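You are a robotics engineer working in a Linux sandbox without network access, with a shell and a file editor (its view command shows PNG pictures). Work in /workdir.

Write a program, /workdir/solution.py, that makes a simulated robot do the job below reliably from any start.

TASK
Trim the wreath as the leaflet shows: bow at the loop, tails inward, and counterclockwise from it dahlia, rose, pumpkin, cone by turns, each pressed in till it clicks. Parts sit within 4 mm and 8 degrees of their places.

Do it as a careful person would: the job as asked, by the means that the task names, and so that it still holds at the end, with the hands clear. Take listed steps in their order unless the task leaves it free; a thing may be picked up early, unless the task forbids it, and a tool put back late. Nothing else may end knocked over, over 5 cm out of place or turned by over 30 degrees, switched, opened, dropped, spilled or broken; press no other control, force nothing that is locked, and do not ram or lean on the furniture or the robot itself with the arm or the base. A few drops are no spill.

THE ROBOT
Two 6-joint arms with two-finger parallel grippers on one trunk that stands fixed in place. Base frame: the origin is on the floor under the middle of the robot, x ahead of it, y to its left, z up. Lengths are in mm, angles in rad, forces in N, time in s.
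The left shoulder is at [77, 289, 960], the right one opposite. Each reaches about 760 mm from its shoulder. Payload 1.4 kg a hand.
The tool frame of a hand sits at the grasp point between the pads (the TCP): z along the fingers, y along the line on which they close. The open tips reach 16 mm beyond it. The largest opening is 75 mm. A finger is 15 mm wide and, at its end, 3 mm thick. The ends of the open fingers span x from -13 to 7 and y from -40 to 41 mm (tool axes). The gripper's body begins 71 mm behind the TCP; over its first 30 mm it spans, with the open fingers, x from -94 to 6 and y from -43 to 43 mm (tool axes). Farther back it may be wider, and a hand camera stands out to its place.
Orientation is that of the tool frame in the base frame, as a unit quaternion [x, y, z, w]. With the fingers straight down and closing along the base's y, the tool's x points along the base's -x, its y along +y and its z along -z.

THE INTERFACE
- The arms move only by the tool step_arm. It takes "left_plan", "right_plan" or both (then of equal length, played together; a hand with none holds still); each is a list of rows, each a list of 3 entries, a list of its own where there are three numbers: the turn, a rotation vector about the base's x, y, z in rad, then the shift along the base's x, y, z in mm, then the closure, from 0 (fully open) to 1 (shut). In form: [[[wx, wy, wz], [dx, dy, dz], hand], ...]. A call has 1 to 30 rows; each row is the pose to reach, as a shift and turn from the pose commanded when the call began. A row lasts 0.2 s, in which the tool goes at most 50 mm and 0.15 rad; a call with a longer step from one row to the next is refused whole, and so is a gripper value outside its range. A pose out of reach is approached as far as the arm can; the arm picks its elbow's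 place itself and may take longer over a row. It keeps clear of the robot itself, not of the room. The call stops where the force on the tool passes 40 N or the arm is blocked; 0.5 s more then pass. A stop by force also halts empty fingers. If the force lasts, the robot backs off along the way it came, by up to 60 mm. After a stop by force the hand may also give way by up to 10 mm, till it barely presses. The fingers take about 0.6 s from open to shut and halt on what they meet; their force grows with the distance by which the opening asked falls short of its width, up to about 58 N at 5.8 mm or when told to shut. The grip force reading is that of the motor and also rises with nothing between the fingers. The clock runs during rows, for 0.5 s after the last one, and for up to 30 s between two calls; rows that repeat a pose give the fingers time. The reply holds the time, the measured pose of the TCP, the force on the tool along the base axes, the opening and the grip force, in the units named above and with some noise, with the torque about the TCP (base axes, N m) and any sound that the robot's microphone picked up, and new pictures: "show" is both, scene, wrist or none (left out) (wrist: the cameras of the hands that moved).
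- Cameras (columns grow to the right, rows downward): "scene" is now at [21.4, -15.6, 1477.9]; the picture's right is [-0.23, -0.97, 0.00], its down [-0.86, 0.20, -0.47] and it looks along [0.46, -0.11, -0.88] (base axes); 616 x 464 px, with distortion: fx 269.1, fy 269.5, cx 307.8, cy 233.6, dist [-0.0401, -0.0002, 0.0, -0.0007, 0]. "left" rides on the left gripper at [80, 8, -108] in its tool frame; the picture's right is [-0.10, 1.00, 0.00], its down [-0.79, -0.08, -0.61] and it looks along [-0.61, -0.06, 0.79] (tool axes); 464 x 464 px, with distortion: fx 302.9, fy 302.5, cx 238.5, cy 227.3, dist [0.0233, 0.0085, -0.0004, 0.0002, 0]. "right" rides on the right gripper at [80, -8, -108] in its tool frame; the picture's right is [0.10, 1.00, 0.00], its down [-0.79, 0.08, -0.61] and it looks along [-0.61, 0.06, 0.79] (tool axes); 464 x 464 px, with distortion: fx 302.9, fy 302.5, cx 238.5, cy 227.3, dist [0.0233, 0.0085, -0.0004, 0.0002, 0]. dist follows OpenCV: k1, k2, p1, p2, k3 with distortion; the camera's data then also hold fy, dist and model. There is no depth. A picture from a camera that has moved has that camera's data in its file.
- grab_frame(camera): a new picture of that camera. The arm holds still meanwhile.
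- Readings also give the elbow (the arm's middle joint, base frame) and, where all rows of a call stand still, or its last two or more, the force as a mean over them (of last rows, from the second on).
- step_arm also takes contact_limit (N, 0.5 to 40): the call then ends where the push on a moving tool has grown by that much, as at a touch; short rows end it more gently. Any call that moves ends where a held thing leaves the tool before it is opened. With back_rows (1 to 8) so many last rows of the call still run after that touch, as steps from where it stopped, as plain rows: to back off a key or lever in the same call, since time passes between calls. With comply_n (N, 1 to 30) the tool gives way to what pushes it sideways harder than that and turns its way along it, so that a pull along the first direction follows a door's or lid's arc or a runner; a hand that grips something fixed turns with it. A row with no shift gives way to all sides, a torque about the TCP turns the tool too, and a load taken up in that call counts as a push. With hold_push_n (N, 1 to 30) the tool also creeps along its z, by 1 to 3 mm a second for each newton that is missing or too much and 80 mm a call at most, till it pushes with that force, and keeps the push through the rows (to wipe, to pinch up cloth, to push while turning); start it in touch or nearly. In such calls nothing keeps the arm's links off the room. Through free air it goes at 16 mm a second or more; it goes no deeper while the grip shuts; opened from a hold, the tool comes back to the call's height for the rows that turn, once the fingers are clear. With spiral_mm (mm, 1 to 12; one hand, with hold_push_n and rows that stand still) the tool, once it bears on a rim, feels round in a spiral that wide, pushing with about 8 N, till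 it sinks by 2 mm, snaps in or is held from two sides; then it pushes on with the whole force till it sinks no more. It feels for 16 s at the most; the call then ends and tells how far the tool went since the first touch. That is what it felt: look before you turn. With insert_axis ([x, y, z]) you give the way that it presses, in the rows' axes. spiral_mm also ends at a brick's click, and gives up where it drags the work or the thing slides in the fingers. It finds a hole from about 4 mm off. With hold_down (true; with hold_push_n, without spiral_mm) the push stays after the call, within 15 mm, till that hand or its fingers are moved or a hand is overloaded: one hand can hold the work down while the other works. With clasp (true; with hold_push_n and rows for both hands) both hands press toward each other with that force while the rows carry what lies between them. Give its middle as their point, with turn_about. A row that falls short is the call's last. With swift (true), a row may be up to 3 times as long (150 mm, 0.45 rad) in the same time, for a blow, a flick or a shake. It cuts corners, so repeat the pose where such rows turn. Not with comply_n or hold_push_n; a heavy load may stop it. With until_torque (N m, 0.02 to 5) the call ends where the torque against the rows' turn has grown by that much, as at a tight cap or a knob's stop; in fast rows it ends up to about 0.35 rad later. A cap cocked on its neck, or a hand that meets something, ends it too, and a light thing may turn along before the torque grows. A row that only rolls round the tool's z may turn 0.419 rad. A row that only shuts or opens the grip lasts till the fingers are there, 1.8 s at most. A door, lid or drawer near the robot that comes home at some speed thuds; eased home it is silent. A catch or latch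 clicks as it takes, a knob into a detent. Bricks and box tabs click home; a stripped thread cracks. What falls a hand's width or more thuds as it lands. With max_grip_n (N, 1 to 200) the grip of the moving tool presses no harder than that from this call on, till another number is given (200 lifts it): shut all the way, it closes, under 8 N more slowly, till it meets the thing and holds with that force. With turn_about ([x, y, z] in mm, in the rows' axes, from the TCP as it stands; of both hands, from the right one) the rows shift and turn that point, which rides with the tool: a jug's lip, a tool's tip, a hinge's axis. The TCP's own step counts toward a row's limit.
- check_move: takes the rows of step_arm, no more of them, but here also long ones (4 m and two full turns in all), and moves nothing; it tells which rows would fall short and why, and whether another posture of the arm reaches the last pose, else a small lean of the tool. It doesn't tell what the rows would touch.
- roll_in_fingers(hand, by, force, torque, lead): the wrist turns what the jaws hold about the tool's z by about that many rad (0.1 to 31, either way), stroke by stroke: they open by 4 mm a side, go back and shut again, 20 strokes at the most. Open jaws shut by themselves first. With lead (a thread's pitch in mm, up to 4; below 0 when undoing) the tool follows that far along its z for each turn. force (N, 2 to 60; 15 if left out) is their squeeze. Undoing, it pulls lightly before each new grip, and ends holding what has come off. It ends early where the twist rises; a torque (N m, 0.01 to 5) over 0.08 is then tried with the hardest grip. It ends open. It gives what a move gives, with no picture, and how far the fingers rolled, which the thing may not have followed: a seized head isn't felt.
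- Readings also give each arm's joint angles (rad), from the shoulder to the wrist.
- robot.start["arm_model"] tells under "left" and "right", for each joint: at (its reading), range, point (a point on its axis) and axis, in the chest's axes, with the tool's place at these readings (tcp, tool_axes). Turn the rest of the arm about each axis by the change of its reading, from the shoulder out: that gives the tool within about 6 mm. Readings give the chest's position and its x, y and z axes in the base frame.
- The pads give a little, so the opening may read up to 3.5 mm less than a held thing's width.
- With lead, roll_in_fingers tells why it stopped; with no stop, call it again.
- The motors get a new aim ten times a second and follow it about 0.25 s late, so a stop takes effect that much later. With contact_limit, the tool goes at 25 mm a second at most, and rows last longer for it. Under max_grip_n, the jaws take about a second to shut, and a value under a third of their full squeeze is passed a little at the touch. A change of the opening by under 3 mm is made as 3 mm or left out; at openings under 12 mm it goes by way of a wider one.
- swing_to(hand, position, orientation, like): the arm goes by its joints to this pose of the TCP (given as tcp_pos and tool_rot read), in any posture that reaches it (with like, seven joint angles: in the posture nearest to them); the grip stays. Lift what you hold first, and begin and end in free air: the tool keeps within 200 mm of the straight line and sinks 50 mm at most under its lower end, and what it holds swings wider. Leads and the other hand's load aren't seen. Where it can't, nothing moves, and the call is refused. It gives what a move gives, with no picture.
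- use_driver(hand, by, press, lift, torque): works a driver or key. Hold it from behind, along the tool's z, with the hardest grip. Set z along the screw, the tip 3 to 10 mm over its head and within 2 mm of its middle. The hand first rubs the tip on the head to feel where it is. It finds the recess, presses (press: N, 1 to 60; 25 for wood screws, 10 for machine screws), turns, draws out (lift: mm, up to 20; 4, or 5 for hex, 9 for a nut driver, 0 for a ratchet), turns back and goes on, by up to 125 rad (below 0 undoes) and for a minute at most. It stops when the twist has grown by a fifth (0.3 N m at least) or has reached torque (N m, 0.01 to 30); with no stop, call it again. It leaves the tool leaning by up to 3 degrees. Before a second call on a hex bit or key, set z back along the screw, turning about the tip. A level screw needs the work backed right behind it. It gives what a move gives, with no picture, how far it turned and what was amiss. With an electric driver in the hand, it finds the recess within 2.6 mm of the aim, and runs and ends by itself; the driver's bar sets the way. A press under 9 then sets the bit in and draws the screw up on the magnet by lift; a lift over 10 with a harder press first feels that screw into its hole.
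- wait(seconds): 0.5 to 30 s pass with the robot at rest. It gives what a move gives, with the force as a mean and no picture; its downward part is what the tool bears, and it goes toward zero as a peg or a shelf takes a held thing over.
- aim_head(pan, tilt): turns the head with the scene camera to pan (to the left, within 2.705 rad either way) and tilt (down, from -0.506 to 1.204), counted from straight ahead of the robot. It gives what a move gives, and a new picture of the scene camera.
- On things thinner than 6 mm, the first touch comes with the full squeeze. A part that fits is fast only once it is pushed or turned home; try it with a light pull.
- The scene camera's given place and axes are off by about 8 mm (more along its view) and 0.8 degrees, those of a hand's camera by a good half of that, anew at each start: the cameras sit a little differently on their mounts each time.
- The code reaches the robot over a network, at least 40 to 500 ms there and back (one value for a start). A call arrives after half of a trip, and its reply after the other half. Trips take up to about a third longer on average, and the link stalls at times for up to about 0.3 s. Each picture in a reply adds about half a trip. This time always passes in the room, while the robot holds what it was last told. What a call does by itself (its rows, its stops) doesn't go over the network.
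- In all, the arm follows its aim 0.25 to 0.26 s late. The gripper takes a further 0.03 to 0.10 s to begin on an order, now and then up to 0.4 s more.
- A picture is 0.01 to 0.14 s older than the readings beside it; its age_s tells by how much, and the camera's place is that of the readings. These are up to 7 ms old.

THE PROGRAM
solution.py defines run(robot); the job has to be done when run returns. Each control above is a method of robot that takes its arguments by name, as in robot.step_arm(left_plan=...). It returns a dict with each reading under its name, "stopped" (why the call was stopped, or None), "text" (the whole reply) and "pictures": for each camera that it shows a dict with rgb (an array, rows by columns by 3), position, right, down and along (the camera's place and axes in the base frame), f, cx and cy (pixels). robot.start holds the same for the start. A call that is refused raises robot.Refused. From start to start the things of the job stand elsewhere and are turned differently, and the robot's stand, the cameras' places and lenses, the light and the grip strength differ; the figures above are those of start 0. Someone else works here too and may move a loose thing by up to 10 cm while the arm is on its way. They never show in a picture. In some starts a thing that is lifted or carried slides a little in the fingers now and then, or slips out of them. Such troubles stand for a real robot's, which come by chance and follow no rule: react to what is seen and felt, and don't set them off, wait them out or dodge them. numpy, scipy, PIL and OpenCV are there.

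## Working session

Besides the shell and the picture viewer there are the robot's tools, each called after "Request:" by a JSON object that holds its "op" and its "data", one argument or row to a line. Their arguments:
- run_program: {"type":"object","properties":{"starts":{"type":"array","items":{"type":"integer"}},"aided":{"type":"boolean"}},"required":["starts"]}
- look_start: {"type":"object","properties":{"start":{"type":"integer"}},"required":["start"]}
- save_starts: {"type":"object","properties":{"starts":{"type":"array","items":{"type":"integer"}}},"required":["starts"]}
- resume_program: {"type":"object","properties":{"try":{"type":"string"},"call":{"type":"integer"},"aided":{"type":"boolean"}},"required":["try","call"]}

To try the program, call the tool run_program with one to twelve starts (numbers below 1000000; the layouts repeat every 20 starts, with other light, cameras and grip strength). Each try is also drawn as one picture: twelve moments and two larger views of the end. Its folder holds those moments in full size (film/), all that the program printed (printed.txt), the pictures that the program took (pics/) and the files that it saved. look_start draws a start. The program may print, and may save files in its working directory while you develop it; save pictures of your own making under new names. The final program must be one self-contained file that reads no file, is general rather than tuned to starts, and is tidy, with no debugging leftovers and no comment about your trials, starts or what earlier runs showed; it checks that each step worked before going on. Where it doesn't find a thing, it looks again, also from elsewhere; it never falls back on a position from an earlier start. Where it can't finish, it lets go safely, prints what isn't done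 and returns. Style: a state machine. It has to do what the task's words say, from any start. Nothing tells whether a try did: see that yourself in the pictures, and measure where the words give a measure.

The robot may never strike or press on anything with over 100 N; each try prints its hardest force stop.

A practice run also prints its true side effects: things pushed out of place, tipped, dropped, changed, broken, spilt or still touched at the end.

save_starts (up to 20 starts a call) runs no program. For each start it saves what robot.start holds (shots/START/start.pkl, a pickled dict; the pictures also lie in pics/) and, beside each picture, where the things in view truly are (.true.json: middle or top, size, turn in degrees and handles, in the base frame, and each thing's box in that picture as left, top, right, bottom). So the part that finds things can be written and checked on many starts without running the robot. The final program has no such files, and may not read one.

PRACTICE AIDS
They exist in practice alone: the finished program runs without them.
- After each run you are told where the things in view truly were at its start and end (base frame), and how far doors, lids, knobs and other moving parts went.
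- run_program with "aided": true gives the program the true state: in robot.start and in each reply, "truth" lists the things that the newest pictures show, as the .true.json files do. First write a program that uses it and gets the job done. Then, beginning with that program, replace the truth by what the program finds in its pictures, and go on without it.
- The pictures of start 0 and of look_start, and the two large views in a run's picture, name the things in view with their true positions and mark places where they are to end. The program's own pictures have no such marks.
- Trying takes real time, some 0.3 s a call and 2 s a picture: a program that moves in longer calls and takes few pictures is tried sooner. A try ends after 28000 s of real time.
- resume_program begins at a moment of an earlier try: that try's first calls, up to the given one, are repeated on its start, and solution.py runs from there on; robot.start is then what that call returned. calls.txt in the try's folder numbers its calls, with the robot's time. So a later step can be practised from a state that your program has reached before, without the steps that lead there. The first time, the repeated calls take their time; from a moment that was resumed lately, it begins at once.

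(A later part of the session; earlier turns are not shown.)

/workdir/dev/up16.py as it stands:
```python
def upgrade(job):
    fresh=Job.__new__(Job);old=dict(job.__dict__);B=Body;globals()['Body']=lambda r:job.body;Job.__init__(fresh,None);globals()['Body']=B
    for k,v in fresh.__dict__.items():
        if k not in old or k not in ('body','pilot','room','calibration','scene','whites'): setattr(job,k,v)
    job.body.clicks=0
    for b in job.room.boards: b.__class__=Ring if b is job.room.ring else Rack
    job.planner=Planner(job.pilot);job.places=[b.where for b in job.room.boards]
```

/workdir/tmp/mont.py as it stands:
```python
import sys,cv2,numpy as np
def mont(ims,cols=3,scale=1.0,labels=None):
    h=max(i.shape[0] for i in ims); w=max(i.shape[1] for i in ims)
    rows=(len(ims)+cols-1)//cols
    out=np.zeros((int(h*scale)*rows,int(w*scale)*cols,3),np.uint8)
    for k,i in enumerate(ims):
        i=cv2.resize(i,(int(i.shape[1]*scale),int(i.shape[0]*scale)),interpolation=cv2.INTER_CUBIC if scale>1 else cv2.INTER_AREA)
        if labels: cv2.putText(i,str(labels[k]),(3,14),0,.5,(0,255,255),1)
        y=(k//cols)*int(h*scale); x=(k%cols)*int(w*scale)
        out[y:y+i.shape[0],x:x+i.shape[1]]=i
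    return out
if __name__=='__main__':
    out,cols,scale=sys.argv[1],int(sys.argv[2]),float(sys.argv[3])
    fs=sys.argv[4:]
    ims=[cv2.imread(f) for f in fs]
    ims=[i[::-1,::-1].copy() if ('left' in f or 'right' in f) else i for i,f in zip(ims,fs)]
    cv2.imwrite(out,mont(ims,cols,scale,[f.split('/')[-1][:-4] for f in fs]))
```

```bash
cd /workdir && cat src/z_job.py
```

```text
# ---------------------------------------------------------------- the job, as a state machine

HEAD_AIMS = [(0.0, 1.0), (0.0, 0.9), (0.15, 1.05), (-0.15, 1.05)]
LEAST_LIKENESS = 200.0
MOST_ROUNDS = 18
MOST_SETBACKS = 40


class Job:
    """Each state is a method that returns the next state, or None at the end."""

    def __init__(self, robot):
        self.body = Body(robot)
        self.pilot = Pilot(self.body)
        self.room = self.calibration = self.planner = self.scene = self.places = None
        self.whites = {}
        self.part = self.hand = self.hole = self.handover = self.in_hand = None
        self.rounds = dict.fromkeys(KINDS, 0)
        self.duds, self.tried, self.missed, self.silent = [], [], [], []
        self.handlings = self.misses = self.setbacks = 0

    def run(self, state):
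        while state is not None:
            checkpoint(self, state)  #dev
            try:
                state = state()
            except (Setback, ValueError, IndexError, cv2.error) as setback:
                print(f"Setback: {setback}.")
                note("SETBACK", setback, "" if isinstance(setback, Setback) else traceback.format_exc())  #dev
                self.setbacks += 1
                state = self.recover if self.setbacks < MOST_SETBACKS + 4 else None
        self.report()

    def survey(self):
        """Finds the ring and what stands round it."""
        for hand in HANDS:
            self.park(hand)
        for pan, tilt in np.roll(HEAD_AIMS, -self.setbacks, 0).tolist():
            self.scene = View("scene", self.body.call("aim_head", pan=pan, tilt=tilt)["pictures"]["scene"])
            self.scene.pose = scaled_pose(self.scene)
            self.room = self.pilot.room = find_room(self.scene)
            if self.room is not None:
                return self.calibrate
        return None

    def calibrate(self):
        """Learns from the holes how the arms and cameras truly stand."""
        room = self.room
        self.calibration = Calibration(self.body.models, room.boards)
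        pixels, loop_seen = self.scene.project(self.calibration.holes()), 0
        for hand in HANDS:
            views, seen = [], []
            for q in calibration_tour(self.pilot, hand):
                if self.pilot.travel(hand, q):
                    views.append(self.body.look(hand))
                    seen.append(self.calibration.add(views[-1]))
            note("holes", [len(holes) for holes in seen])  #dev
            if sum(len(holes) > 0 for holes in seen) < max(3, 0.6 * len(seen)):
                raise Setback("the ring's holes aren't where they seemed to be")
            loop_seen += sum(0 in holes for holes in seen)
            self.calibration.add_fingertips(views)
            self.whites[hand] = table_colour([self.body.repose(view) for view in views], room.ring)
            self.park(hand)
        if loop_seen < 2:
            raise Setback("the ring's loop isn't where it seemed to be")
        self.calibration.digest()
        self.scene.pose = trued_pose(self.scene, pixels, self.calibration.holes())
        self.whites["scene"] = table_colour([self.scene], room.ring)
        again = find_room(self.scene) or room
        room.block, room.leaflet, room.wall, room.front = again.block, again.leaflet, again.wall, again.front
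        self.planner, self.places = Planner(self.pilot), [board.where for board in room.boards]
        return self.choose

    def choose(self):
        """Looks over the table and settles on the next part."""
        self.overlook()
        if not self.due():
            return None
        self.planner.loose = self.likely_parts(self.scene)
        return self.examine if self.settle_on(self.planner.loose) else self.search

    def search(self):
        """Looks for a missing part from close by, all over the table."""
        self.room.front = GRID_X[0]
        for hand in HANDS:
            for q in search_tour(self.pilot, hand):
                if self.pilot.travel(hand, q) and self.settle_on(self.likely_parts(self.body.look(hand))):
                    self.park(OTHER[self.hand])
                    return self.examine
            self.park(hand)
        self.rounds[self.due()[0]] += MOST_ROUNDS // 3
        return self.choose

    def examine(self):
        """Finds how the part and its near neighbours lie, from close looks."""
        planner, sights, fit, score = self.planner, [], None, -np.inf
        for count, q in enumerate(close_views(planner, self.hand, self.part.middle)):
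            self.travel(self.hand, q)
            sights.append(self.sight(self.hand))
            if count:
                fit, score = self.seek_on_table(self.part, sights)
                directions = np.array([sight.camera.pos for sight in sights]) - fit.part.middle
                if score < 0 or fit.stem > 15 and angle_between(directions[:, None], directions).max() > rad(40):
                    break
        if fit: note("EXAMINE", self.part.kind.name, self.hand, fit.part.middle, "tilt", np.degrees(angle_between(fit.part.axis, UP)), "score", score, "head", fit.head, "stem", fit.stem, "true", truth_near(self.part.kind, fit.part.middle))  #dev
        if score < LEAST_LIKENESS or (fit.stem < 6 and fit.head < 0.4) or planner.is_mistaken(fit.part):
            self.duds.append(self.part)
            raise Setback(f"no {self.part.kind.name} is where one seemed to be")
        self.part = fit.part
        self.hole = planner.hole_of(self.part)
        if self.hole is not None:
            return self.press_home
        for i, other in enumerate(planner.loose):
            if norm(other.middle - self.part.middle) < (85 if other.kind.round and self.part.kind.round else 120):
                fit, score = self.seek_on_table(other, sights)
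                planner.loose[i] = fit.part if score > LEAST_LIKENESS else other
        return self.pick

    def pick(self):
        body, hand, part = self.body, self.hand, self.part
        grasp = self.planner.best_grasp(hand, part, self.missed)
        if grasp.cost > 1.5:
            grasp = min(grasp, self.planner.best_grasp(OTHER[hand], part, self.missed), key=lambda each: each.cost)
        hand = self.hand = grasp.hand
        note("GRASP", hand, "cost", grasp.cost, grasp.tool.pos, "z", grasp.tool.rot[:, 2] * 10, "open", grasp.opening, "axis in hand", grasp.held.axis * 10)  #dev
        if not np.isfinite(grasp.cost):
            raise Setback(f"the {part.kind.name} is out of reach")
        self.missed.append(grasp.tool)
        self.park(OTHER[hand])
        body.grip(hand, grasp.opening)
        self.travel(hand, body.models[hand].joints(lifted(grasp.tool, grasp.opening)))
        sight = self.sight(hand)
        shown = likeness(part, sight)[0]
        note("  last look", shown)  #dev
        if shown < 0 and sum(same_place(part, other) for other in self.tried) < 2:
            raise Setback(f"the {part.kind.name} is no longer there")
        above = grasp.tool.shifted(45 * way_up(grasp.tool))
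        if (body.straight(hand, above, pace=0.4) or body.settle(hand, above, 2.5, tries=1) > 12
                or body.straight(hand, grasp.tool, pace=0.3) or body.settle(hand, grasp.tool, 1.2, tries=5) > 6):
            raise Setback(f"the way to the {part.kind.name} is blocked")
        self.close_on(hand, grasp, part.on(body.tool(hand).inverse()))
        start = body.tool(hand)
        drawn = start.shifted(28 * UP)
        if body.straight(hand, drawn, pace=0.3) or body.settle(hand, drawn, 10, tries=1) > 16:
            body.straight(hand, start, pace=0.4)
            self.release(hand)
            raise Setback(f"the {part.kind.name} is stuck")
        self.rise(hand)
        self.missed.pop()
        return self.inspect

    def inspect(self):
        """Measures with both hands' cameras how the part sits in the fingers."""
        body, hand, other = self.body, self.hand, OTHER[self.hand]
        middle = lift(self.room.ring.where[:2], PASS_Z)
        self.park(other)
        tool, held = Pose(middle, leaning(outward(hand, middle), rad(35))), self.pilot.loads[hand]
        self.travel(hand, body.models[hand].joints(lifted(tool, body.width(hand), held)))
        sights = [self.sight(hand, hand)]
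        for attempt in range(3):
            q = side_view(self.pilot, hand, sights)
            if q is not None and self.pilot.travel(other, q):
                sights.append(self.sight(other, hand))
            fit, score = seek_part(held.kind, sights, held.middle, 12.0, expected=held)
            note("INSPECT", hand, "w", body.width(hand), "middle", fit.part.middle, "axis", fit.part.axis * 10, "tip moved", fit.part.pose.pos - held.pose.pos, "score", score, "head", fit.head, "stem", fit.stem, "doubt", np.degrees(fit.tilt_doubt), 0.0)  #dev
            held = self.pilot.loads[hand] = fit.part
            self.in_hand = InHand(held, sights[0])
            if fit.tilt_doubt < rad(2.2) and fit.stem > 20 and (attempt or self.in_hand.stem > 8 and not self.misses):
                break
        self.check_load(hand)
        if score < 0:
            raise Setback(f"the {held.kind.name} doesn't show in the fingers")
        firm = body.width(hand) > 0.7 * held.kind.width
        cost = self.planner.best_seat(hand, held)[0] + 2.0 * self.misses if firm else np.inf
        note("  seat cost", cost)  #dev
        if cost > 1.5 and self.handlings < 5:
            self.handover = self.planner.best_pass(hand, held)
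            if self.handover is not None and self.handover[1].cost + PASS_COST < cost:
                return self.hand_over
        return self.insert if cost < 6 else self.lay_down

    def hand_over(self):
        """Passes the part to the other hand, which takes it in a better grip."""
        body, giver, (tool, grasp) = self.body, self.hand, self.handover
        taker = grasp.hand
        note("PASS", giver, "cost", grasp.cost, "width", grasp.width, "axis in taker", grasp.held.axis * 10, "giver z", tool.rot[:, 2] * 10, "taker z", grasp.tool.rot[:, 2] * 10)  #dev
        self.handlings += 1
        self.park(taker)
        self.travel(giver, body.models[giver].joints(tool))
        body.grip(taker, grasp.opening)
        self.travel(taker, body.models[taker].joints(backed(body.tool(giver) @ tool.inverse() @ grasp.tool, 55)))
        giving = body.tool(giver)
        goal = giving @ tool.inverse() @ grasp.tool
        body.settle(taker, backed(goal, 55), 1.5, tries=1)
        try:
            stopped = body.straight(taker, goal, pace=0.3) or body.settle(taker, goal, 1.1, tries=5) > 4
            note("  giver pushed", body.tool(giver).gap(giving)[0])  #dev
            if stopped or body.tool(giver).gap(giving)[0] > 5:
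                raise Setback("the hands met")
            self.check_load(giver)
            self.close_on(taker, grasp, self.pilot.loads[giver].on(body.tool(taker).inverse() @ body.tool(giver)))
            body.grip(giver, body.width(giver) + 12)
            self.pilot.loads[giver], self.hand, self.misses = None, taker, 0
        finally:
            empty = OTHER[self.hand]
            body.straight(empty, backed(body.tool(empty), 55), pace=0.4)
        self.check_load(taker)
        return self.inspect

    def insert(self):
        """Sets the peg into a hole and presses it home, if the fingers leave room for that."""
        body, hand, ring = self.body, self.hand, self.room.ring
        self.park(OTHER[hand])
        held = self.pilot.loads[hand]
        _, hole, rot = self.planner.best_seat(hand, held)
        rot = rot @ held.pose.rot.T
        note("SEAT", hole, "cost", _, "z", rot[:, 2] * 10)  #dev
        place = ring.holes()[hole]
        self.travel(hand, hole_view(self.planner, hand, Pose(place - rot @ held.pose.pos, rot), place))
        sight = self.sight(hand, hand)
        self.calibration.relocate(ring, ring.where, 2.5)
        seen = self.calibration.add(sight.view, 4.0, self.planner.filled)
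        self.calibration.digest()
        slid = InHand(held, sight).slide(self.in_hand)
        note("  holes", seen, hole in seen, "moved", ring.holes()[hole] - place, "slid", slid, "stems", InHand(held, sight).stem, self.in_hand.stem)  #dev
        if not any(seen < len(HOLE_KINDS)):
            raise Setback("the ring's holes aren't where they were")
        if slid > 2.0 + self.handlings / 2:
            raise Setback(f"the {held.kind.name} has slid in the fingers")
        place = ring.holes()[hole]
        tool = Pose(place - rot @ held.pose.pos, rot)
        self.travel(hand, body.models[hand].joints(lifted(tool, body.width(hand), held)))
        if body.straight(hand, tool.shifted(12 * UP), pace=0.5):
            raise Setback("the way to the hole is blocked")
        room = self.planner.finger_room(tool.shifted(-PEG_LENGTH * UP), body.width(hand))
        insertion, clicks = Insertion(body, hand, held, rot, place, PEG_LENGTH + min(room, 0)), body.clicks
        if not any(insertion.peck() for attempt in range(10)):
            insertion.withdraw()
            self.misses += 1
            raise Setback(f"the {held.kind.name} didn't find its hole")
        if room > 1.5 and norm(held.middle) < 25 and body.clicks == clicks:
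            insertion.press([22.0, 28.0], [0.15, 0.27], -PEG_LENGTH)
        clicked = body.clicks > clicks
        note("DONE" if clicked else "SET", hole, "pecks", len(insertion.touches) + 1, "room", room, "tip", insertion.offset())  #dev
        if clicked:
            self.planner.filled.add(hole)
        self.release(hand)
        self.part = seated(ring, hole)
        return self.choose if clicked else self.examine

    def press_home(self):
        """Presses with the fingertips on a part that stands in its hole."""
        body, kind = self.body, self.part.kind
        crown, opening = self.part.pose.place(kind.corners[:, 2].max() * UP), 14.0 * kind.round
        hand, tool = self.planner.best_press(crown, opening)
        note("TAMP", hand, crown, "z", tool.rot[:, 2] * 10)  #dev
        self.park(OTHER[hand])
        body.grip(hand, opening)
        self.travel(hand, body.models[hand].joints(lifted(tool.shifted(15 * UP), opening)))
        touch = Touch(body, hand, FINGER_END, tool.rot, crown)
        for height in (12.0, 7.0, 7.0):
            touch.go(touch.joints([0.0, 0.0], height))
        touch.push(1.5, sink=8.0)
        clicked = touch.press([22.0, 29.0], [0.0, 0.07, 0.14], 12.0)
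        note("DONE" if clicked else "SILENT", self.hole)  #dev
        self.rise(hand)
        self.silent = [hole for hole in self.silent if hole != self.hole] if clicked else self.silent + [self.hole]
        if clicked or self.silent.count(self.hole) > 2:
            self.planner.filled.add(self.hole)
            return self.choose
        self.hand = hand
        body.grip(hand, FULL_OPENING)
        return self.examine

    def lay_down(self):
        """Lets go of the part on the table inside the ring."""
        body, hand = self.body, self.hand
        held = self.pilot.loads[hand]
        places = lift(self.room.ring.where[:2] + square_grid(32.0, 32.0).reshape(-1, 2), TABLE_Z)
        crowding = tightness(parts_distance(self.planner.loose, places + 20 * UP) - 35) + norm(places - places[4]) / 50
        swing, lean = grid_of(rad(np.arange(-180, 180, 20)), rad(np.arange(-30, 51, 10)))
        rot = leaning(swing, lean)
        lowest = (held.pose.place(held.kind.corners) @ rot[:, 2].T).min(0)
        tools = Pose(places[crowding.argmin()] - apply(rot, held.middle) * [1, 1, 0] + np.outer(2 - lowest, UP), rot)
        tool = tools[(self.planner.pose_costs(hand, tools, body.width(hand) + 10) - rot[:, 2] @ held.axis).argmin()]
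        self.park(OTHER[hand])
        self.travel(hand, body.models[hand].joints(lifted(tool, body.width(hand), held)))
        body.straight(hand, tool, pace=0.4)
        self.release(hand)
        return self.choose

    def recover(self):
        """Brings the hands into the free air and goes on with what they still hold."""
        self.body.call("wait", seconds=0.5)
        for hand in HANDS:
            if self.body.width(hand) < 3:
                self.pilot.loads[hand] = None
            self.rise(hand)
        if self.planner is None:
            return self.survey if self.setbacks < 4 else None
        if self.pilot.loads[self.hand or "left"] is None:
            return self.choose
        self.handlings += 1
        if self.handlings > 6 or self.setbacks >= MOST_SETBACKS:
            return self.lay_down
        self.overlook()
        return self.inspect

    def report(self):
        filled = self.planner.filled if self.planner else set()
        for hole, kind in enumerate(HOLE_KINDS):
            if hole not in filled or hole in self.silent:
                print(f"Not done: the {kind.name} at hole {hole}", "didn't click." if hole in filled else "isn't in.")
        print(f"{len(filled - set(self.silent))} of {len(HOLE_KINDS)} parts have clicked home.")

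    # Steps that the states share.

    def due(self):
        """The kinds that are still to be done, in the leaflet's order."""
        return [kind for kind in KINDS
                if self.planner.free_holes(kind) and self.rounds[kind] < MOST_ROUNDS and self.setbacks < MOST_SETBACKS]

    def overlook(self):
        """Takes a new picture of the table, clear of the arms, and follows any board that has been moved."""
        for hand in HANDS:
            self.park(hand)
        view = View("scene", self.body.call("grab_frame", camera="scene")["pictures"]["scene"])
        view.pose = self.scene.pose
        for board, place in zip(self.room.boards, self.places):
            where = traced(board, place, self.scene, view)
            if min(norm((where - known) * [1, 1, 130]) for known in (place, board.where)) > 7:
                note("BOARD MOVED", where - board.where)  #dev
                self.calibration.relocate(board, where, 4.0)
        self.scene, self.places = view, [board.where for board in self.room.boards]

    def likely_parts(self, view):
        """The loose parts that a picture shows, as many of each kind as are missing."""
        planner = self.planner
        spots = spot_parts(view, self.whites[view.camera], self.room, planner.sockets(), planner.placed())
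        for spot in spots:
            spot.score -= 0.3 * sum(same_place(spot.part, dud) for dud in self.duds)
        spots = sorted((spot for spot in spots if spot.score > 0.3), key=lambda spot: -spot.score)
        note("spots", [(s.part.middle[:2].round().tolist(), round(float(s.score), 2)) for s in spots if s.part.kind is self.due()[0]][:6])  #dev
        return [part for kind in KINDS for part in
                [spot.part for spot in spots if spot.part.kind is kind][:len(planner.free_holes(kind))]]

    def settle_on(self, parts):
        """Chooses the part of the due kind that has given least trouble; tells whether there is one."""
        candidates = [part for part in parts if [part.kind] == self.due()[:1]]
        if candidates:
            self.part = min(candidates, key=lambda part: sum(same_place(part, other) for other in self.tried))
            self.planner.loose = [part for part in self.planner.loose if not same_place(part, self.part)]
            self.tried.append(self.part)
            self.hand = min(HANDS, key=lambda hand: norm(self.part.middle - arm_base(hand)))
            self.rounds[self.part.kind] += 1
            self.handlings = self.misses = 0
        return bool(candidates)

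    def sight(self, hand, holder=None):
        """A look with a hand's camera at the table, or at what a hand holds."""
        view = self.body.look(hand)
        hands = [(self.body.tool(each), self.body.width(each)) for each in (HANDS if holder else [hand])]
        if holder is None:
            return Sight(view, self.whites[hand], hands)
        return Sight(view, self.whites[hand], hands, self.body.tool(holder), 0.3 if holder == hand else 1.2)

    def seek_on_table(self, part, sights):
        seat = seated(self.room.ring, 0)
        expected = seat if part.kind is BOW and norm(part.middle - seat.middle) < 45 else None
        centre = lift(part.middle[:2], TABLE_Z + 34)
        return seek_part(part.kind, sights, centre, [24.0, 24.0, 21.0], self.planner.sockets(), expected)

    def check_load(self, hand):
        if self.pilot.loads[hand] is not None and self.body.width(hand) < 3:
            raise Setback(f"the {self.pilot.loads[hand].kind.name} has slipped out of the fingers")

    def travel(self, hand, q):
        arrived = self.pilot.travel(hand, q)
        self.check_load(hand)
        if not arrived:
            raise Setback(f"the {hand} hand didn't get through")

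    def park(self, hand):
        if not self.pilot.rest(hand):
            raise Setback(f"the {hand} hand didn't get to its rest")
        if self.pilot.loads[hand] is None:
            self.body.grip(hand, FULL_OPENING)

    def rise(self, hand):
        """Lifts a hand into the free air, slanting away from the robot where its body is in the way."""
        for ahead in (0.0, 25.0, 50.0):
            tool = self.body.tool(hand)
            goal = lifted(tool, self.body.width(hand), self.pilot.loads[hand])
            if tool.gap(goal)[0] < 4 or self.body.straight(hand, goal.shifted([ahead, 0, 0]), pace=0.4) != FELL_SHORT:
                break
        self.check_load(hand)

    def close_on(self, hand, grasp, held):
        width = self.body.grip(hand, 0.0)
        if not 0.35 * grasp.width < width < grasp.width + 18:
            self.body.grip(hand, grasp.opening)
            raise Setback(f"the fingers missed the {held.kind.name}")
        self.pilot.loads[hand] = Part(held.kind, held.pose.shifted([0.0, grasp.held.middle[1] - held.middle[1], 0.0]))

    def release(self, hand):
        self.body.grip(hand, self.body.width(hand) + 9)
        self.pilot.loads[hand] = None
        self.rise(hand)
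        self.body.grip(hand, FULL_OPENING)


def run(robot):
    job = Job(robot)
    job.run(job.survey)
```

```bash
cd /workdir && cat tmp/drift.py; echo ------; cat tmp/ins.py; echo ------; cat tmp/check.py; echo -----; cat tmp/end028.txt | cut -c1-200; ls runs | tail -30; grep -n "def stretch" -A8 src/*.py; grep -n "def arm_base" -A5 src/*.py
```

```text
import sys,json;sys.path.insert(0,'/workdir/dev')
from S import *
d='/workdir/runs/%s/pics/'%sys.argv[1];fs=sorted((f for f in os.listdir(d) if f.endswith('scene.png') and int(f.split('_')[0])>0),key=lambda f:int(f.split('_')[0]))
def load(f):
    J=json.load(open(d+f[:-3]+'json'));J['rgb']=cv2.imread(d+f)[...,::-1];return View('scene',J)
first=load(fs[0]);first.pose=scaled_pose(first);ring=find_room(first).ring;ims=[];lab=[]
g=ring.where[:2]-square_grid(210.,1.);m=np.uint8(Ring.outline(g-ring.where[:2])<12)
def plan(v): return sample(v.rgb,first.project(lift(g,758.)))
prev=np.log(plan(first).astype(np.float32).mean(2)+5);W=np.eye(2,3,dtype=np.float32);T=np.zeros(2)
for f in fs[1:]:
    im=plan(load(f));cur=np.log(im.astype(np.float32).mean(2)+5)
    W=cv2.findTransformECC(blur(prev,2),blur(cur,2),np.eye(2,3,dtype=np.float32),cv2.MOTION_EUCLIDEAN,(3,100,1e-5),m,5)[1]
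    s=-(W@[210,210,1]-210)[::-1];T+=s;print(f,s.round(1),T.round(0));prev=cur;ims.append(cv2.resize(im[...,::-1],(260,260)));lab.append(f.split('_')[0])
tiles(ims,lab,1560)
------
import sys,re;sys.path.insert(0,'/workdir/dev')
from S import *
rows=[]
for d in sorted(sum((glob.glob('/workdir/runs/%s_*'%p) for p in sys.argv[1:]),[])):
    run=d.split('/')[-1]
    if run in('026_start29','026_start53','026_start23'): continue
    L=read_log(run,[]);ring=[]
    for i,(n,k,r) in enumerate(L):
        t=[t for t in r.get('truth') or [] if 'ring' in t['name']]
        if t: ring.append((i,np.array(t[0]['centre'][:2],float)))
    txt=open(d+'/dev.txt').read();blocks=re.split(r'^== ',txt,flags=re.M)
    for j,b in enumerate(blocks[:-1]):
        if not b.startswith('insert') or 'PECK' not in b: continue
        a=int(re.search(r'#(\d+)',b)[1]);e=int(re.search(r'#(\d+)',blocks[j+1])[1])
        hole=int(re.search(r'SEAT (\d+)',b)[1]);cost=float(re.search(r'cost ([\d.]+)',b)[1])
        m=list(re.finditer(r'#(\d+) ([lr]) ',b[:b.index('PECK')]))[-1];h='left' if m[2]=='l' else 'right';r=L[int(m[1])][2]
        T=read_pose(r,h);q=inverse(h,T);before=[p for i,p in ring if i<=int(m[1])];after=[p for i,p in ring if i>=e]
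        drag=norm(after[0]-before[-1]) if before and after else np.nan
        pk=re.findall(r'PECK \[([^\]]*)\] \[([^\]]*)\]',b);first=np.array(pk[0][0].split(),float)
        rows.append((run[:3]+run[9:],a,HOLE_KINDS[hole].name,hole,h[0],norm((T.pos-arm_base(h))[:2]),q[2]-ELBOW_STRAIGHT,np.degrees(angle_between(T.rot[:,2],-UP)),len(pk),'SETBACK' in b,'\nDONE' in b,drag,cost,first,q))
pickle.dump(rows,open('/workdir/tmp/ins.pk','wb'))
A=np.array([r[5:13] for r in rows],float);print(len(A))
def table(col,edges,name):
    print(name)
    for lo,hi in zip(edges,edges[1:]):
        s=A[(A[:,col]>=lo)&(A[:,col]<hi)]
        if len(s): print('  %5.2f-%5.2f n %3d pecks %.2f fail %2d click %.2f drag mean %.1f max %.0f'%(lo,hi,len(s),s[:,3].mean(),s[:,4].sum(),s[:,5].mean(),np.nanmean(s[:,6]),np.nanmax(s[:,6])))
table(0,[0,350,400,450,500,550,600,630,660,690,800],'reach');table(1,[0,.4,.5,.6,.7,.8,.9,1,1.2,1.5,3],'bend');table(2,[0,15,25,35,45,55,90],'lean')
for r in sorted(rows,key=lambda r:-np.nan_to_num(r[11])-100*r[9])[:26]: print(*r[:5],'r %.0f bend %.2f lean %.0f pecks %d fail %d click %d drag %.0f cost %.2f'%r[5:13],r[13])
------
"check.py PREFIX: end states of unaided runs, from the told truth (tmp/endPREFIX.txt) and the last head picture"
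import sys,json;sys.path.insert(0,'/workdir/dev')
from S import *
pre=sys.argv[1];ims=[];ims2=[];lab=[];Z=dict(d=766,r=768,p=774,c=779)
def load(d,f):
    J=json.load(open(d+f[:-3]+'json'));J['rgb']=cv2.imread(d+f)[...,::-1];return View('scene',J)
for line in open('/workdir/tmp/end%s.txt'%pre):
    n,a,b,parts=line.strip().split('|');a=np.array(a.split(),float);b=np.array(b.split(),float);yaw=rad(b[2]+90)
    ring=Ring(np.r_[b[:2]-21*np.array([np.cos(yaw),np.sin(yaw)]),yaw]);P=[(p.split()[0],np.array(p.split()[1:],float)) for p in parts.split(';')]
    hs=[norm(ring.holes()[:,:2]-x[:2]).argmin() for k,x in P];ok=all(HOLE_KINDS[h].name[0]==k and x[2]==Z[k] for (k,x),h in zip(P,hs))
    from scipy.optimize import least_squares
    ring.where=least_squares(lambda w:np.concatenate([ring.holes(w)[h,:2]-x[:2] for (k,x),h in zip(P,hs) if k!='r']),ring.where).x
    err={k:max(norm(ring.holes()[h,:2]-x[:2]) for (kk,x),h in zip(P,hs) if kk==k) for k in 'drpc'}
    d='/workdir/runs/%s_start%s/pics/'%(pre,n);fs=sorted((f for f in os.listdir(d) if f.endswith('scene.png')),key=lambda f:int(f.split('_')[0]))
    # head camera pose: the empty ring's holes in the first picture, set onto the true ring at the start
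    first=load(d,[f for f in fs if int(f.split('_')[0])>0][0]);first.pose=scaled_pose(first);seen=find_room(first).ring
    v=load(d,fs[-1]);v.pose=first.pose.shifted(np.r_[a-21*np.array([np.cos(seen.where[2]),np.sin(seen.where[2])])-seen.where[:2],0]);white=table_colour([v],ring)
    for reaches in ((8,5,3,2,1),(3,2,1,1)):
        s=Sight(v,white);pts=np.array([seated(ring,h).middle for h in range(1,17,2)])
        px=np.array([v.project(fit_part(seated(ring,h),spread(.001,[6,6,.1]),[s],reaches).part.middle) for h in range(1,17,2)])
        v.pose=trued_pose(v,np.tile(px,(4,1)),np.tile(pts,(4,1)))
    s=Sight(v,white);p=seated(ring,0);fit=fit_part(p,spread([.01,.01,.2],[4,4,.5]),[s])
    print(n,ok,'worst xy',{k:round(float(e),1) for k,e in err.items()},'ring moved %.0f'%norm(b[:2]-a),'| px rest %.1f | bow turn %.1f deg, off %.1f mm'%(norm(px-v.project(pts)).max(),np.degrees(turn_vector(fit.part.pose.rot@p.pose.rot.T)[2]),norm(fit.part.middle-p.middle)))
    g=ring.where[:2]-square_grid(215.,1.1);im=sample(s.image,v.project(lift(g,772.)))
    ims.append((255*np.clip(im[...,::-1]/1.3,0,1)**.7).astype(np.uint8));lab.append(n);ims2.append(overlay(p,[s],400,110))
tiles(ims,lab,1600);os.replace('/workdir/tmp/m.png','/workdir/tmp/m2.png');tiles(ims2,lab,1600)
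-----
120|431 -80|429 -86 -91|d 266 -107 766;r 486 2 768;p 314 -192 774;c 508 -148 779;d 360 48 766;r 332 3 768;p 496 -197 774;c 365 -195 779;d 532 -16 766;r 444 -194 768;p 458 48 774;c 409 32 779;d 405 -22
121|473 35|464 23 -90|d 440 -118 766;r 371 114 768;p 491 157 774;c 443 142 779;d 394 155 766;r 485 -89 768;p 351 -84 774;c 327 45 779;d 564 96 766;r 519 112 768;p 320 95 774;c 544 -38 779;d 302 -1 766
126|428 -5|427 -3 -90|d 265 -28 766;r 449 -114 768;p 496 -113 774;c 290 18 779;d 358 132 766;r 330 90 768;p 283 68 774;c 365 -113 779;d 527 71 766;r 484 87 768;p 453 131 774;c 508 -63 779;d 403 -144 7
128|498 -66|489 -64 -87|d 474 -206 766;r 535 30 768;p 564 -171 774;c 351 -51 779;d 412 63 766;r 388 23 768;p 382 -179 774;c 572 -121 779;d 585 13 766;r 516 -176 768;p 508 71 774;c 461 52 779;d 331 -99
130|506 -42|497 -41 -89|d 476 -183 766;r 396 47 768;p 568 -150 774;c 579 -101 779;d 425 89 766;r 551 48 768;p 386 -151 774;c 437 -153 779;d 599 34 766;r 377 -104 768;p 521 93 774;c 360 -23 779;d 336 -
134|434 60|433 60 -89|d 413 -84 766;r 335 145 768;p 321 -50 774;c 296 79 779;d 362 192 766;r 482 152 768;p 457 194 774;c 372 -51 779;d 272 35 766;r 311 -3 768;p 288 129 774;c 409 177 779;d 532 135 766
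137|444 20|442 20 -95|d 550 83 766;r 454 -93 768;p 305 103 774;c 430 140 779;d 383 157 766;r 313 -31 768;p 321 -78 774;c 371 -85 779;d 278 10 766;r 507 107 768;p 479 152 774;c 307 52 779;d 407 -121 76
138|491 62|489 59 -87|d 587 139 766;r 371 -10 768;p 383 -56 774;c 460 175 779;d 411 189 766;r 388 146 768;p 507 194 774;c 573 3 779;d 331 24 766;r 516 -53 768;p 341 121 774;c 351 71 779;d 474 -83 766;
123|431 20|429 23 -89|d 270 -6 766;r 334 111 768;p 318 -87 774;c 292 41 779;d 357 156 766;r 447 -91 768;p 453 157 774;c 510 -37 779;d 528 97 766;r 484 114 768;p 500 -86 774;c 405 140 779;d 409 -121 76
129|508 -20|506 -21 -91|d 610 51 766;r 524 -130 768;p 364 53 774;c 487 98 779;d 440 113 766;r 385 -77 768;p 391 -126 774;c 441 -130 779;d 346 -43 766;r 414 73 768;p 535 113 774;c 369 3 779;d 479 -163 
133|531 -30|526 -30 -89|d 505 -172 766;r 543 -141 768;p 416 -141 774;c 388 -13 779;d 624 44 766;r 430 58 768;p 380 37 774;c 466 -142 779;d 365 -60 766;r 574 61 768;p 549 105 774;c 607 -89 779;d 453 10
136|537 66|510 44 -98|d 622 102 766;r 425 150 768;p 562 -75 774;c 377 84 779;d 458 187 766;r 508 -68 768;p 555 173 774;c 432 -56 779;d 466 -92 766;r 579 125 768;p 378 135 774;c 505 164 779;d 347 45 76
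026_start32
026_start37
026_start38
026_start50
026_start53
026_start54
027_start102
027_start103
027_start104
027_start105
027_start107
027_start109
027_start111
027_start112
027_start113
027_start115
027_start116
027_start119
028_start120
028_start121
028_start123
028_start126
028_start128
028_start129
028_start130
028_start133
028_start134
028_start136
028_start137
028_start138
src/b_kin.py:73:def stretch(q):
src/b_kin.py-74-    """A cost that rises to one as a joint nears its limit or the arm its full length."""
src/b_kin.py-75-    room = np.minimum(joint_room(q), (q[..., 2] - ELBOW_STRAIGHT) ** 2 / 2)
src/b_kin.py-76-    return np.exp(-np.maximum(room, -1) / 0.1)
src/b_kin.py-77-
src/b_kin.py-78-
src/b_kin.py-79-def leaning(azimuth, lean, roll=0.0):
src/b_kin.py-80-    """Tool axes with the fingers leaning from straight down towards an azimuth, the camera under them."""
src/b_kin.py-81-    return axis_turn(2, azimuth) @ axis_turn(1, -np.asarray(lean)) @ FINGERS_DOWN @ axis_turn(2, roll)
src/b_kin.py:15:def arm_base(hand):
src/b_kin.py-16-    return np.array([60.0, 300.0 * HANDS[hand], 960.0])
src/b_kin.py-17-
src/b_kin.py-18-
src/b_kin.py-19-def forward(hand, q):
src/b_kin.py-20-    """The tool's pose and the places of shoulder, elbow, wrist and flange for joint angles q."""
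```

```bash
cd /workdir && python3 tmp/ins.py 025 026 027 2>&1 | tail -70; cat runs/028_start136/printed.txt
```

```text
572
reach
   0.00-350.00 n  37 pecks 1.30 fail  0 click 0.97 drag mean 0.4 max 1
  350.00-400.00 n  92 pecks 1.33 fail  1 click 0.90 drag mean 0.4 max 3
  400.00-450.00 n 137 pecks 1.30 fail  0 click 0.96 drag mean 0.3 max 3
  450.00-500.00 n  84 pecks 1.62 fail  4 click 0.85 drag mean 0.3 max 1
  500.00-550.00 n  83 pecks 1.41 fail  0 click 0.92 drag mean 0.5 max 4
  550.00-600.00 n  71 pecks 1.39 fail  0 click 0.73 drag mean 0.4 max 4
  600.00-630.00 n  31 pecks 1.52 fail  1 click 0.81 drag mean 0.9 max 4
  630.00-660.00 n  26 pecks 2.38 fail  3 click 0.85 drag mean 0.9 max 6
  660.00-690.00 n   7 pecks 1.29 fail  0 click 1.00 drag mean 0.5 max 2
  690.00-800.00 n   4 pecks 4.00 fail  1 click 0.00 drag mean 3.2 max 5
bend
   0.00- 0.40 n   2 pecks 1.50 fail  0 click 0.00 drag mean 3.9 max 4
   0.40- 0.50 n   1 pecks 10.00 fail  1 click 0.00 drag mean 0.0 max 0
   0.50- 0.60 n   2 pecks 2.00 fail  0 click 0.50 drag mean 2.5 max 5
   0.60- 0.70 n   9 pecks 1.22 fail  0 click 1.00 drag mean 0.9 max 2
   0.70- 0.80 n  12 pecks 1.17 fail  0 click 1.00 drag mean 0.6 max 2
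   0.80- 0.90 n  18 pecks 2.78 fail  3 click 0.67 drag mean 0.6 max 2
   0.90- 1.00 n  30 pecks 1.23 fail  0 click 0.87 drag mean 1.0 max 6
   1.00- 1.20 n  85 pecks 1.85 fail  5 click 0.84 drag mean 0.5 max 3
   1.20- 1.50 n 119 pecks 1.53 fail  0 click 0.90 drag mean 0.4 max 4
   1.50- 3.00 n 294 pecks 1.24 fail  1 click 0.90 drag mean 0.4 max 4
lean
   0.00-15.00 n  13 pecks 3.08 fail  2 click 0.77 drag mean 0.3 max 1
  15.00-25.00 n  65 pecks 1.72 fail  3 click 0.89 drag mean 0.3 max 1
  25.00-35.00 n 227 pecks 1.25 fail  0 click 0.97 drag mean 0.4 max 3
  35.00-45.00 n 102 pecks 1.25 fail  0 click 0.88 drag mean 0.4 max 3
  45.00-55.00 n 116 pecks 1.50 fail  1 click 0.81 drag mean 0.6 max 6
  55.00-90.00 n  49 pecks 1.96 fail  4 click 0.61 drag mean 1.0 max 6
02530 1325 bow 0 r r 624 bend 0.80 lean 45 pecks 10 fail 1 click 0 drag 2 cost 3.73 [-1.   1.9  2.8]
027109 1218 cone 16 l r 642 bend 1.01 lean 57 pecks 10 fail 1 click 0 drag 1 cost 0.42 [-0.7  0.6  2.8]
02518 121 dahlia 13 r r 469 bend 1.09 lean 3 pecks 10 fail 1 click 0 drag 0 cost 0.47 [-1.3  0.5  1.3]
02518 198 dahlia 13 r r 472 bend 1.08 lean 5 pecks 10 fail 1 click 0 drag 0 cost 0.50 [-1.4 -0.1  4.2]
02533 1256 cone 4 l r 484 bend 1.05 lean 19 pecks 10 fail 1 click 0 drag 0 cost 0.12 [-0.7  0.1  2.7]
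02533 1334 cone 4 l r 483 bend 1.04 lean 18 pecks 10 fail 1 click 0 drag 0 cost 0.11 [-0.4  0.6  2.4]
02650 1258 cone 16 l r 655 bend 0.85 lean 57 pecks 10 fail 1 click 0 drag 0 cost 0.32 [-1.3  0.5  2.5]
02650 1390 cone 16 l r 657 bend 0.81 lean 57 pecks 10 fail 1 click 0 drag 0 cost 0.30 [0.2 0.5 2.6]
027116 305 dahlia 1 r r 713 bend 0.42 lean 61 pecks 10 fail 1 click 0 drag 0 cost 0.76 [-1.6 -2.8  0.1]
027116 736 pumpkin 7 l r 365 bend 1.89 lean 16 pecks 10 fail 1 click 0 drag 0 cost 1.75 [-0.5  0.9  3.3]
02525 317 dahlia 1 r r 651 bend 0.94 lean 55 pecks 3 fail 0 click 1 drag 6 cost 0.37 [-1.8  0.9  0.6]
0259 1358 cone 16 l r 647 bend 0.93 lean 56 pecks 2 fail 0 click 1 drag 6 cost 0.51 [0.  0.5 3.4]
027116 385 dahlia 1 r r 714 bend 0.55 lean 64 pecks 3 fail 0 click 0 drag 5 cost 0.73 [-0.6 -0.8 -0.5]
02516 1180 cone 16 r r 623 bend 0.99 lean 51 pecks 2 fail 0 click 1 drag 4 cost 0.11 [ 0.  -0.2  4.8]
02519 972 pumpkin 11 r r 697 bend 0.35 lean 56 pecks 1 fail 0 click 0 drag 4 cost 2.17 [-0.8 -0.6  0.5]
02512 1414 cone 16 r r 551 bend 1.44 lean 53 pecks 4 fail 0 click 1 drag 4 cost 0.14 [-0.5  0.2  3.8]
027112 1106 cone 16 r r 540 bend 1.73 lean 59 pecks 2 fail 0 click 1 drag 4 cost 0.56 [ 0.2 -0.1  4.5]
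027119 970 pumpkin 11 r r 701 bend 0.37 lean 57 pecks 2 fail 0 click 0 drag 4 cost 2.20 [-2.4  0.6  1.6]
02516 978 pumpkin 15 r r 595 bend 1.04 lean 43 pecks 2 fail 0 click 1 drag 3 cost 0.15 [-0.5 -0.8  1.5]
027109 539 rose 14 l r 625 bend 0.95 lean 57 pecks 1 fail 0 click 1 drag 3 cost 0.35 [-1.3  0.5  1.3]
02518 1473 cone 16 r r 585 bend 1.00 lean 41 pecks 1 fail 0 click 1 drag 3 cost 0.10 [ 0.  -0.7  3. ]
02530 1170 cone 8 l r 446 bend 1.51 lean 31 pecks 1 fail 0 click 1 drag 3 cost 0.01 [-0.1 -0.2  2.4]
02620 827 pumpkin 7 r r 369 bend 2.34 lean 49 pecks 2 fail 0 click 0 drag 3 cost 0.34 [-1.2 -0.5  3.2]
02621 709 pumpkin 15 r r 530 bend 1.43 lean 40 pecks 2 fail 0 click 1 drag 3 cost 0.58 [0.4 0.2 3.7]
0250 353 rose 6 l r 402 bend 1.67 lean 27 pecks 1 fail 0 click 1 drag 2 cost 0.11 [-0.3 -0.1  3.4]
02518 612 dahlia 1 r r 677 bend 0.80 lean 59 pecks 1 fail 0 click 1 drag 2 cost 0.59 [-0.7 -0.7  0.6]
Setback: the right hand was stopped at the ring.
Setback: the fingers missed the rose.
Setback: the fingers missed the rose.
Setback: the pumpkin didn't find its hole.
Setback: the pumpkin didn't find its hole.
Setback: the pumpkin didn't find its hole.
Setback: the bow didn't find its hole.
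17 of 17 parts have clicked home.
```

```bash
cd /workdir && (time python3 dev/bench.py bow 027_start116 027_start109 027_start113 027_start119 027_start107 027_start105 027_start112 026_start50 026_start38 026_start28 027_start115 027_start111) > tmp/bench_old_bow.txt 2>&1; cat tmp/bench_old_bow.txt
```

```text
Traceback (most recent call last):
  File "/workdir/dev/bench.py", line 37, in <module>
    out,n=chain(job,p);print(run,kind.name,p.middle[:2].round(),'t%.0f'%np.degrees(angle_between(p.axis,UP)),out,'<<<' if n>2 else '',flush=True)
          ~~~~~^^^^^^^
  File "/workdir/dev/bench.py", line 15, in chain
    cost=pl.best_seat(hand,held)[0]+(0 if g.width>0.7*held.kind.width else np.inf)
         ~~~~~~~~~~~~^^^^^^^^^^^
  File "/workdir/src/l_plans.py", line 184, in best_seat
    return min(options, key=lambda option: option[0])
ValueError: min() iterable argument is empty

real	0m1.656s
user	0m2.046s
sys	0m0.191s
```

```bash
cd /workdir && grep -n "def state_of" -A22 dev/S.py; cat dev/tail.py | head -70; ls runs/027_start116 | head -30; grep -n "^KINDS\|^HOLE_KINDS" src/*.py
```

```text
27:def state_of(run,call=None):
28-    cs=sorted(int(f.split('state')[-1][:-3]) for f in glob.glob('/workdir/runs/%s/state*.pk'%run))
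29-    c=cs[0] if call is None else max(x for x in cs if x<=call)
30-    return restore('/workdir/runs/%s/state%d.pk'%(run,c))[0]
31-def log_views(L,models):
32-    play={h:0. for h in HANDS};prev=L[0][2];out=[]
33-    for i,(n,k,r) in enumerate(L):
34-        r={**prev,'pictures':{},**r}
35-        for h in HANDS:
36-            dq=inverse(h,read_pose(r,h))[0]-inverse(h,read_pose(prev,h))[0];play[h]=np.clip(play[h]+dq,-ArmModel.BASE_PLAY,ArmModel.BASE_PLAY)
37-        prev=r
38-        for c,p in r.get('pictures',{}).items():
39-            if n=='grab_frame' and c!=k['camera']:continue
40-            v=View(c,p);v.call=i;v.r=r;v.qs={h:inverse(h,read_pose(r,h))-np.eye(6)[0]*play[h] for h in HANDS}
41-            if c in HANDS:
42-                v.q=inverse(c,v.pose@models[c].given_mount.inverse());v.q[0]-=play[c];v.opening=r[c+'_width']
43-            out.append(v)
44-    return out
45-def repose(v,models):
46-    if v.camera in HANDS: m=models[v.camera];v.tool=m.tool(v.q);v.pose=v.tool@m.mount()
47-def up(v): return (v.rgb[::-1,::-1,::-1] if v.camera!='scene' else v.rgb[...,::-1]).copy()
48-def true_things(L):
49-    T=[]
import resource,sys,pickle,os,time,traceback,io
np.set_printoptions(precision=1,suppress=True,linewidth=200)
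class Logged:
    def __init__(s,robot):
        s.robot=robot;s.start=robot.start;s.Refused=robot.Refused;s.n=0;s.f=open('dev.txt','w');s.p=open('log.pk','wb');s.keep('start',{},robot.start);s.clock=0;s.truth=robot.start.get('truth')
    def keep(s,name,k,r):
        r=dict(r);r['pictures']={c:{**p,'rgb':cv2.imencode('.png',np.ascontiguousarray(p['rgb']))[1]} for c,p in (r.get('pictures') or {}).items()}
        pickle.dump((name,k,r),s.p);s.p.flush()
    def say(s,*a): print(*a,file=s.f,flush=True)
    def __getattr__(s,name):
        def f(**k):
            r=getattr(s.robot,name)(**k);s.n+=1;s.keep(name,k,r);s.clock=r.get('clock',s.clock);s.truth=r.get('truth',s.truth)
            extra=[l for l in r['text'].split('\n') if l and not l.startswith(('left_','right_','chest','head','clock','stops so','right joints','left joints'))]
            h=None if name!='step_arm' else 'left' if 'left_plan' in k else 'right'
            if h: s.say('   #%d'%(s.n+OFFSET),h[0],{a:b for a,b in k.items() if 'plan' not in a} or '',len(k[h+'_plan']),np.array(k[h+'_plan'][-1][1]),'->',np.array(r[h+'_tcp_pos']),'F',np.array(r[h+'_wrist_force']),'w',r[h+'_width'],r[h+'_grasp_force'],'t',r.get('clock'),extra or '')
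            else: s.say('   #%d'%(s.n+OFFSET),name,k)
            return r
        return f
def note(*a): LOG.say(*[('%.2f'%x if isinstance(x,float) else x) for x in a])
def checkpoint(job,state):
    if os.path.exists('/workdir/STOP') or os.path.exists('STOP') or LOG.n>2600 or time.time()-BEGUN>8400: raise KeyboardInterrupt
    note('==',state.__name__,'#%d'%(LOG.n+OFFSET),'t',LOG.clock,'cpu %.0f'%time.process_time(),'mb',resource.getrusage(0).ru_maxrss>>10,time.strftime('%H:%M:%S'))
    if state.__name__ in KEEP:
        robot,job.body.robot=job.body.robot,None;job.body.reading.pop('pictures',None)
        class P(pickle.Pickler):
            def persistent_id(s,o): return o.name if isinstance(o,Kind) else 'class '+o.__name__ if isinstance(o,type) and globals().get(o.__name__) is o and o.__module__==Job.__module__ else None
        P(open('state%d.pk'%(LOG.n+OFFSET),'wb')).dump((job,state.__name__));job.body.robot=robot
def restore(path):
    class U(pickle.Unpickler):
        def persistent_load(s,i): return globals()[i[6:]] if i.startswith('class ') else next(k for k in KINDS if k.name==i)
    return U(open(path,'rb')).load()
KEEP=('choose','examine','pick','inspect','hand_over','insert','press_home')
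BEGUN=time.time();RESUME=None;OFFSET=0;EXPERIMENT=None
def run(robot):
    global LOG,OFFSET
    LOG=Logged(robot)
    try:
        if RESUME:
            OFFSET=RESUME[1];job,state=restore('/workdir/runs/%s/state%d.pk'%RESUME[:2]);job.body.robot=LOG
            fresh=Job.__new__(Job);fresh.body=job.body
            if len(RESUME)>2: state=RESUME[2]
            if 'upgrade' in globals(): upgrade(job)
        else: job,state=Job(LOG),'survey'
        if EXPERIMENT: EXPERIMENT(job)
        else: job.run(getattr(job,state))
    except KeyboardInterrupt: print('dev stop')
    except Exception:
        LOG.say(traceback.format_exc());print('CRASH',traceback.format_exc()[-600:])
def _pickler(f):
    class P(pickle.Pickler):
        def persistent_id(s,o): return o.name if isinstance(o,Kind) else 'class '+o.__name__ if isinstance(o,type) and globals().get(o.__name__) is o and o.__module__==Job.__module__ else None
    return P(f)
_look,_sight,_seek=Body.look,Sight.__init__,seek_part
def _look2(s,hand):
    v=_look(s,hand);v.call=LOG.n;return v
def _sight2(s,view,*a,**k):
    _sight(s,view,*a,**k);s.args=(view,a,k)
def overlay(part,sights,size=200,span=62):
    ims=[]
    for s in sights:
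        c=s.project(part.middle-6*part.axis);k=size/(2*span*s.scale(part.middle)/1.2);sg=1 if s.view.camera=='scene' else -1
        M=np.array([[sg*k,0,size/2-sg*k*c[0]],[0,sg*k,size/2-sg*k*c[1]]])
        im=cv2.warpAffine((255*np.clip(s.image[...,::-1]/1.3,0,1)**.7).astype(np.uint8),M,(size,size),flags=cv2.INTER_CUBIC)
        try:
            for p in s.project(outline(part,s)[0])@M[:,:2].T+M[:,2]: cv2.circle(im,(int(p[0]*8),int(p[1]*8)),5,(255,255,0),-1,cv2.LINE_AA,3)
        except Exception: pass
        ims.append(im)
    return np.hstack(ims)
def truth_near(kind,point):
    T=[t for t in LOG.truth or [] if kind.name in t['name']]
calls.txt
dev.txt
film
film.png
fits
log.pk
pics
printed.txt
solution.py
state1014.pk
state1017.pk
state1025.pk
state1040.pk
state1050.pk
state1068.pk
state1080.pk
state1098.pk
state1112.pk
state115.pk
state1180.pk
state1183.pk
state1191.pk
state1207.pk
state1217.pk
state123.pk
state1242.pk
state1245.pk
state1265.pk
state1281.pk
state1290.pk
src/g_parts.py:83:KINDS = [DAHLIA, ROSE, PUMPKIN, CONE, BOW]
src/g_parts.py:84:HOLE_KINDS = [BOW] + [DAHLIA, ROSE, PUMPKIN, CONE] * 4
```

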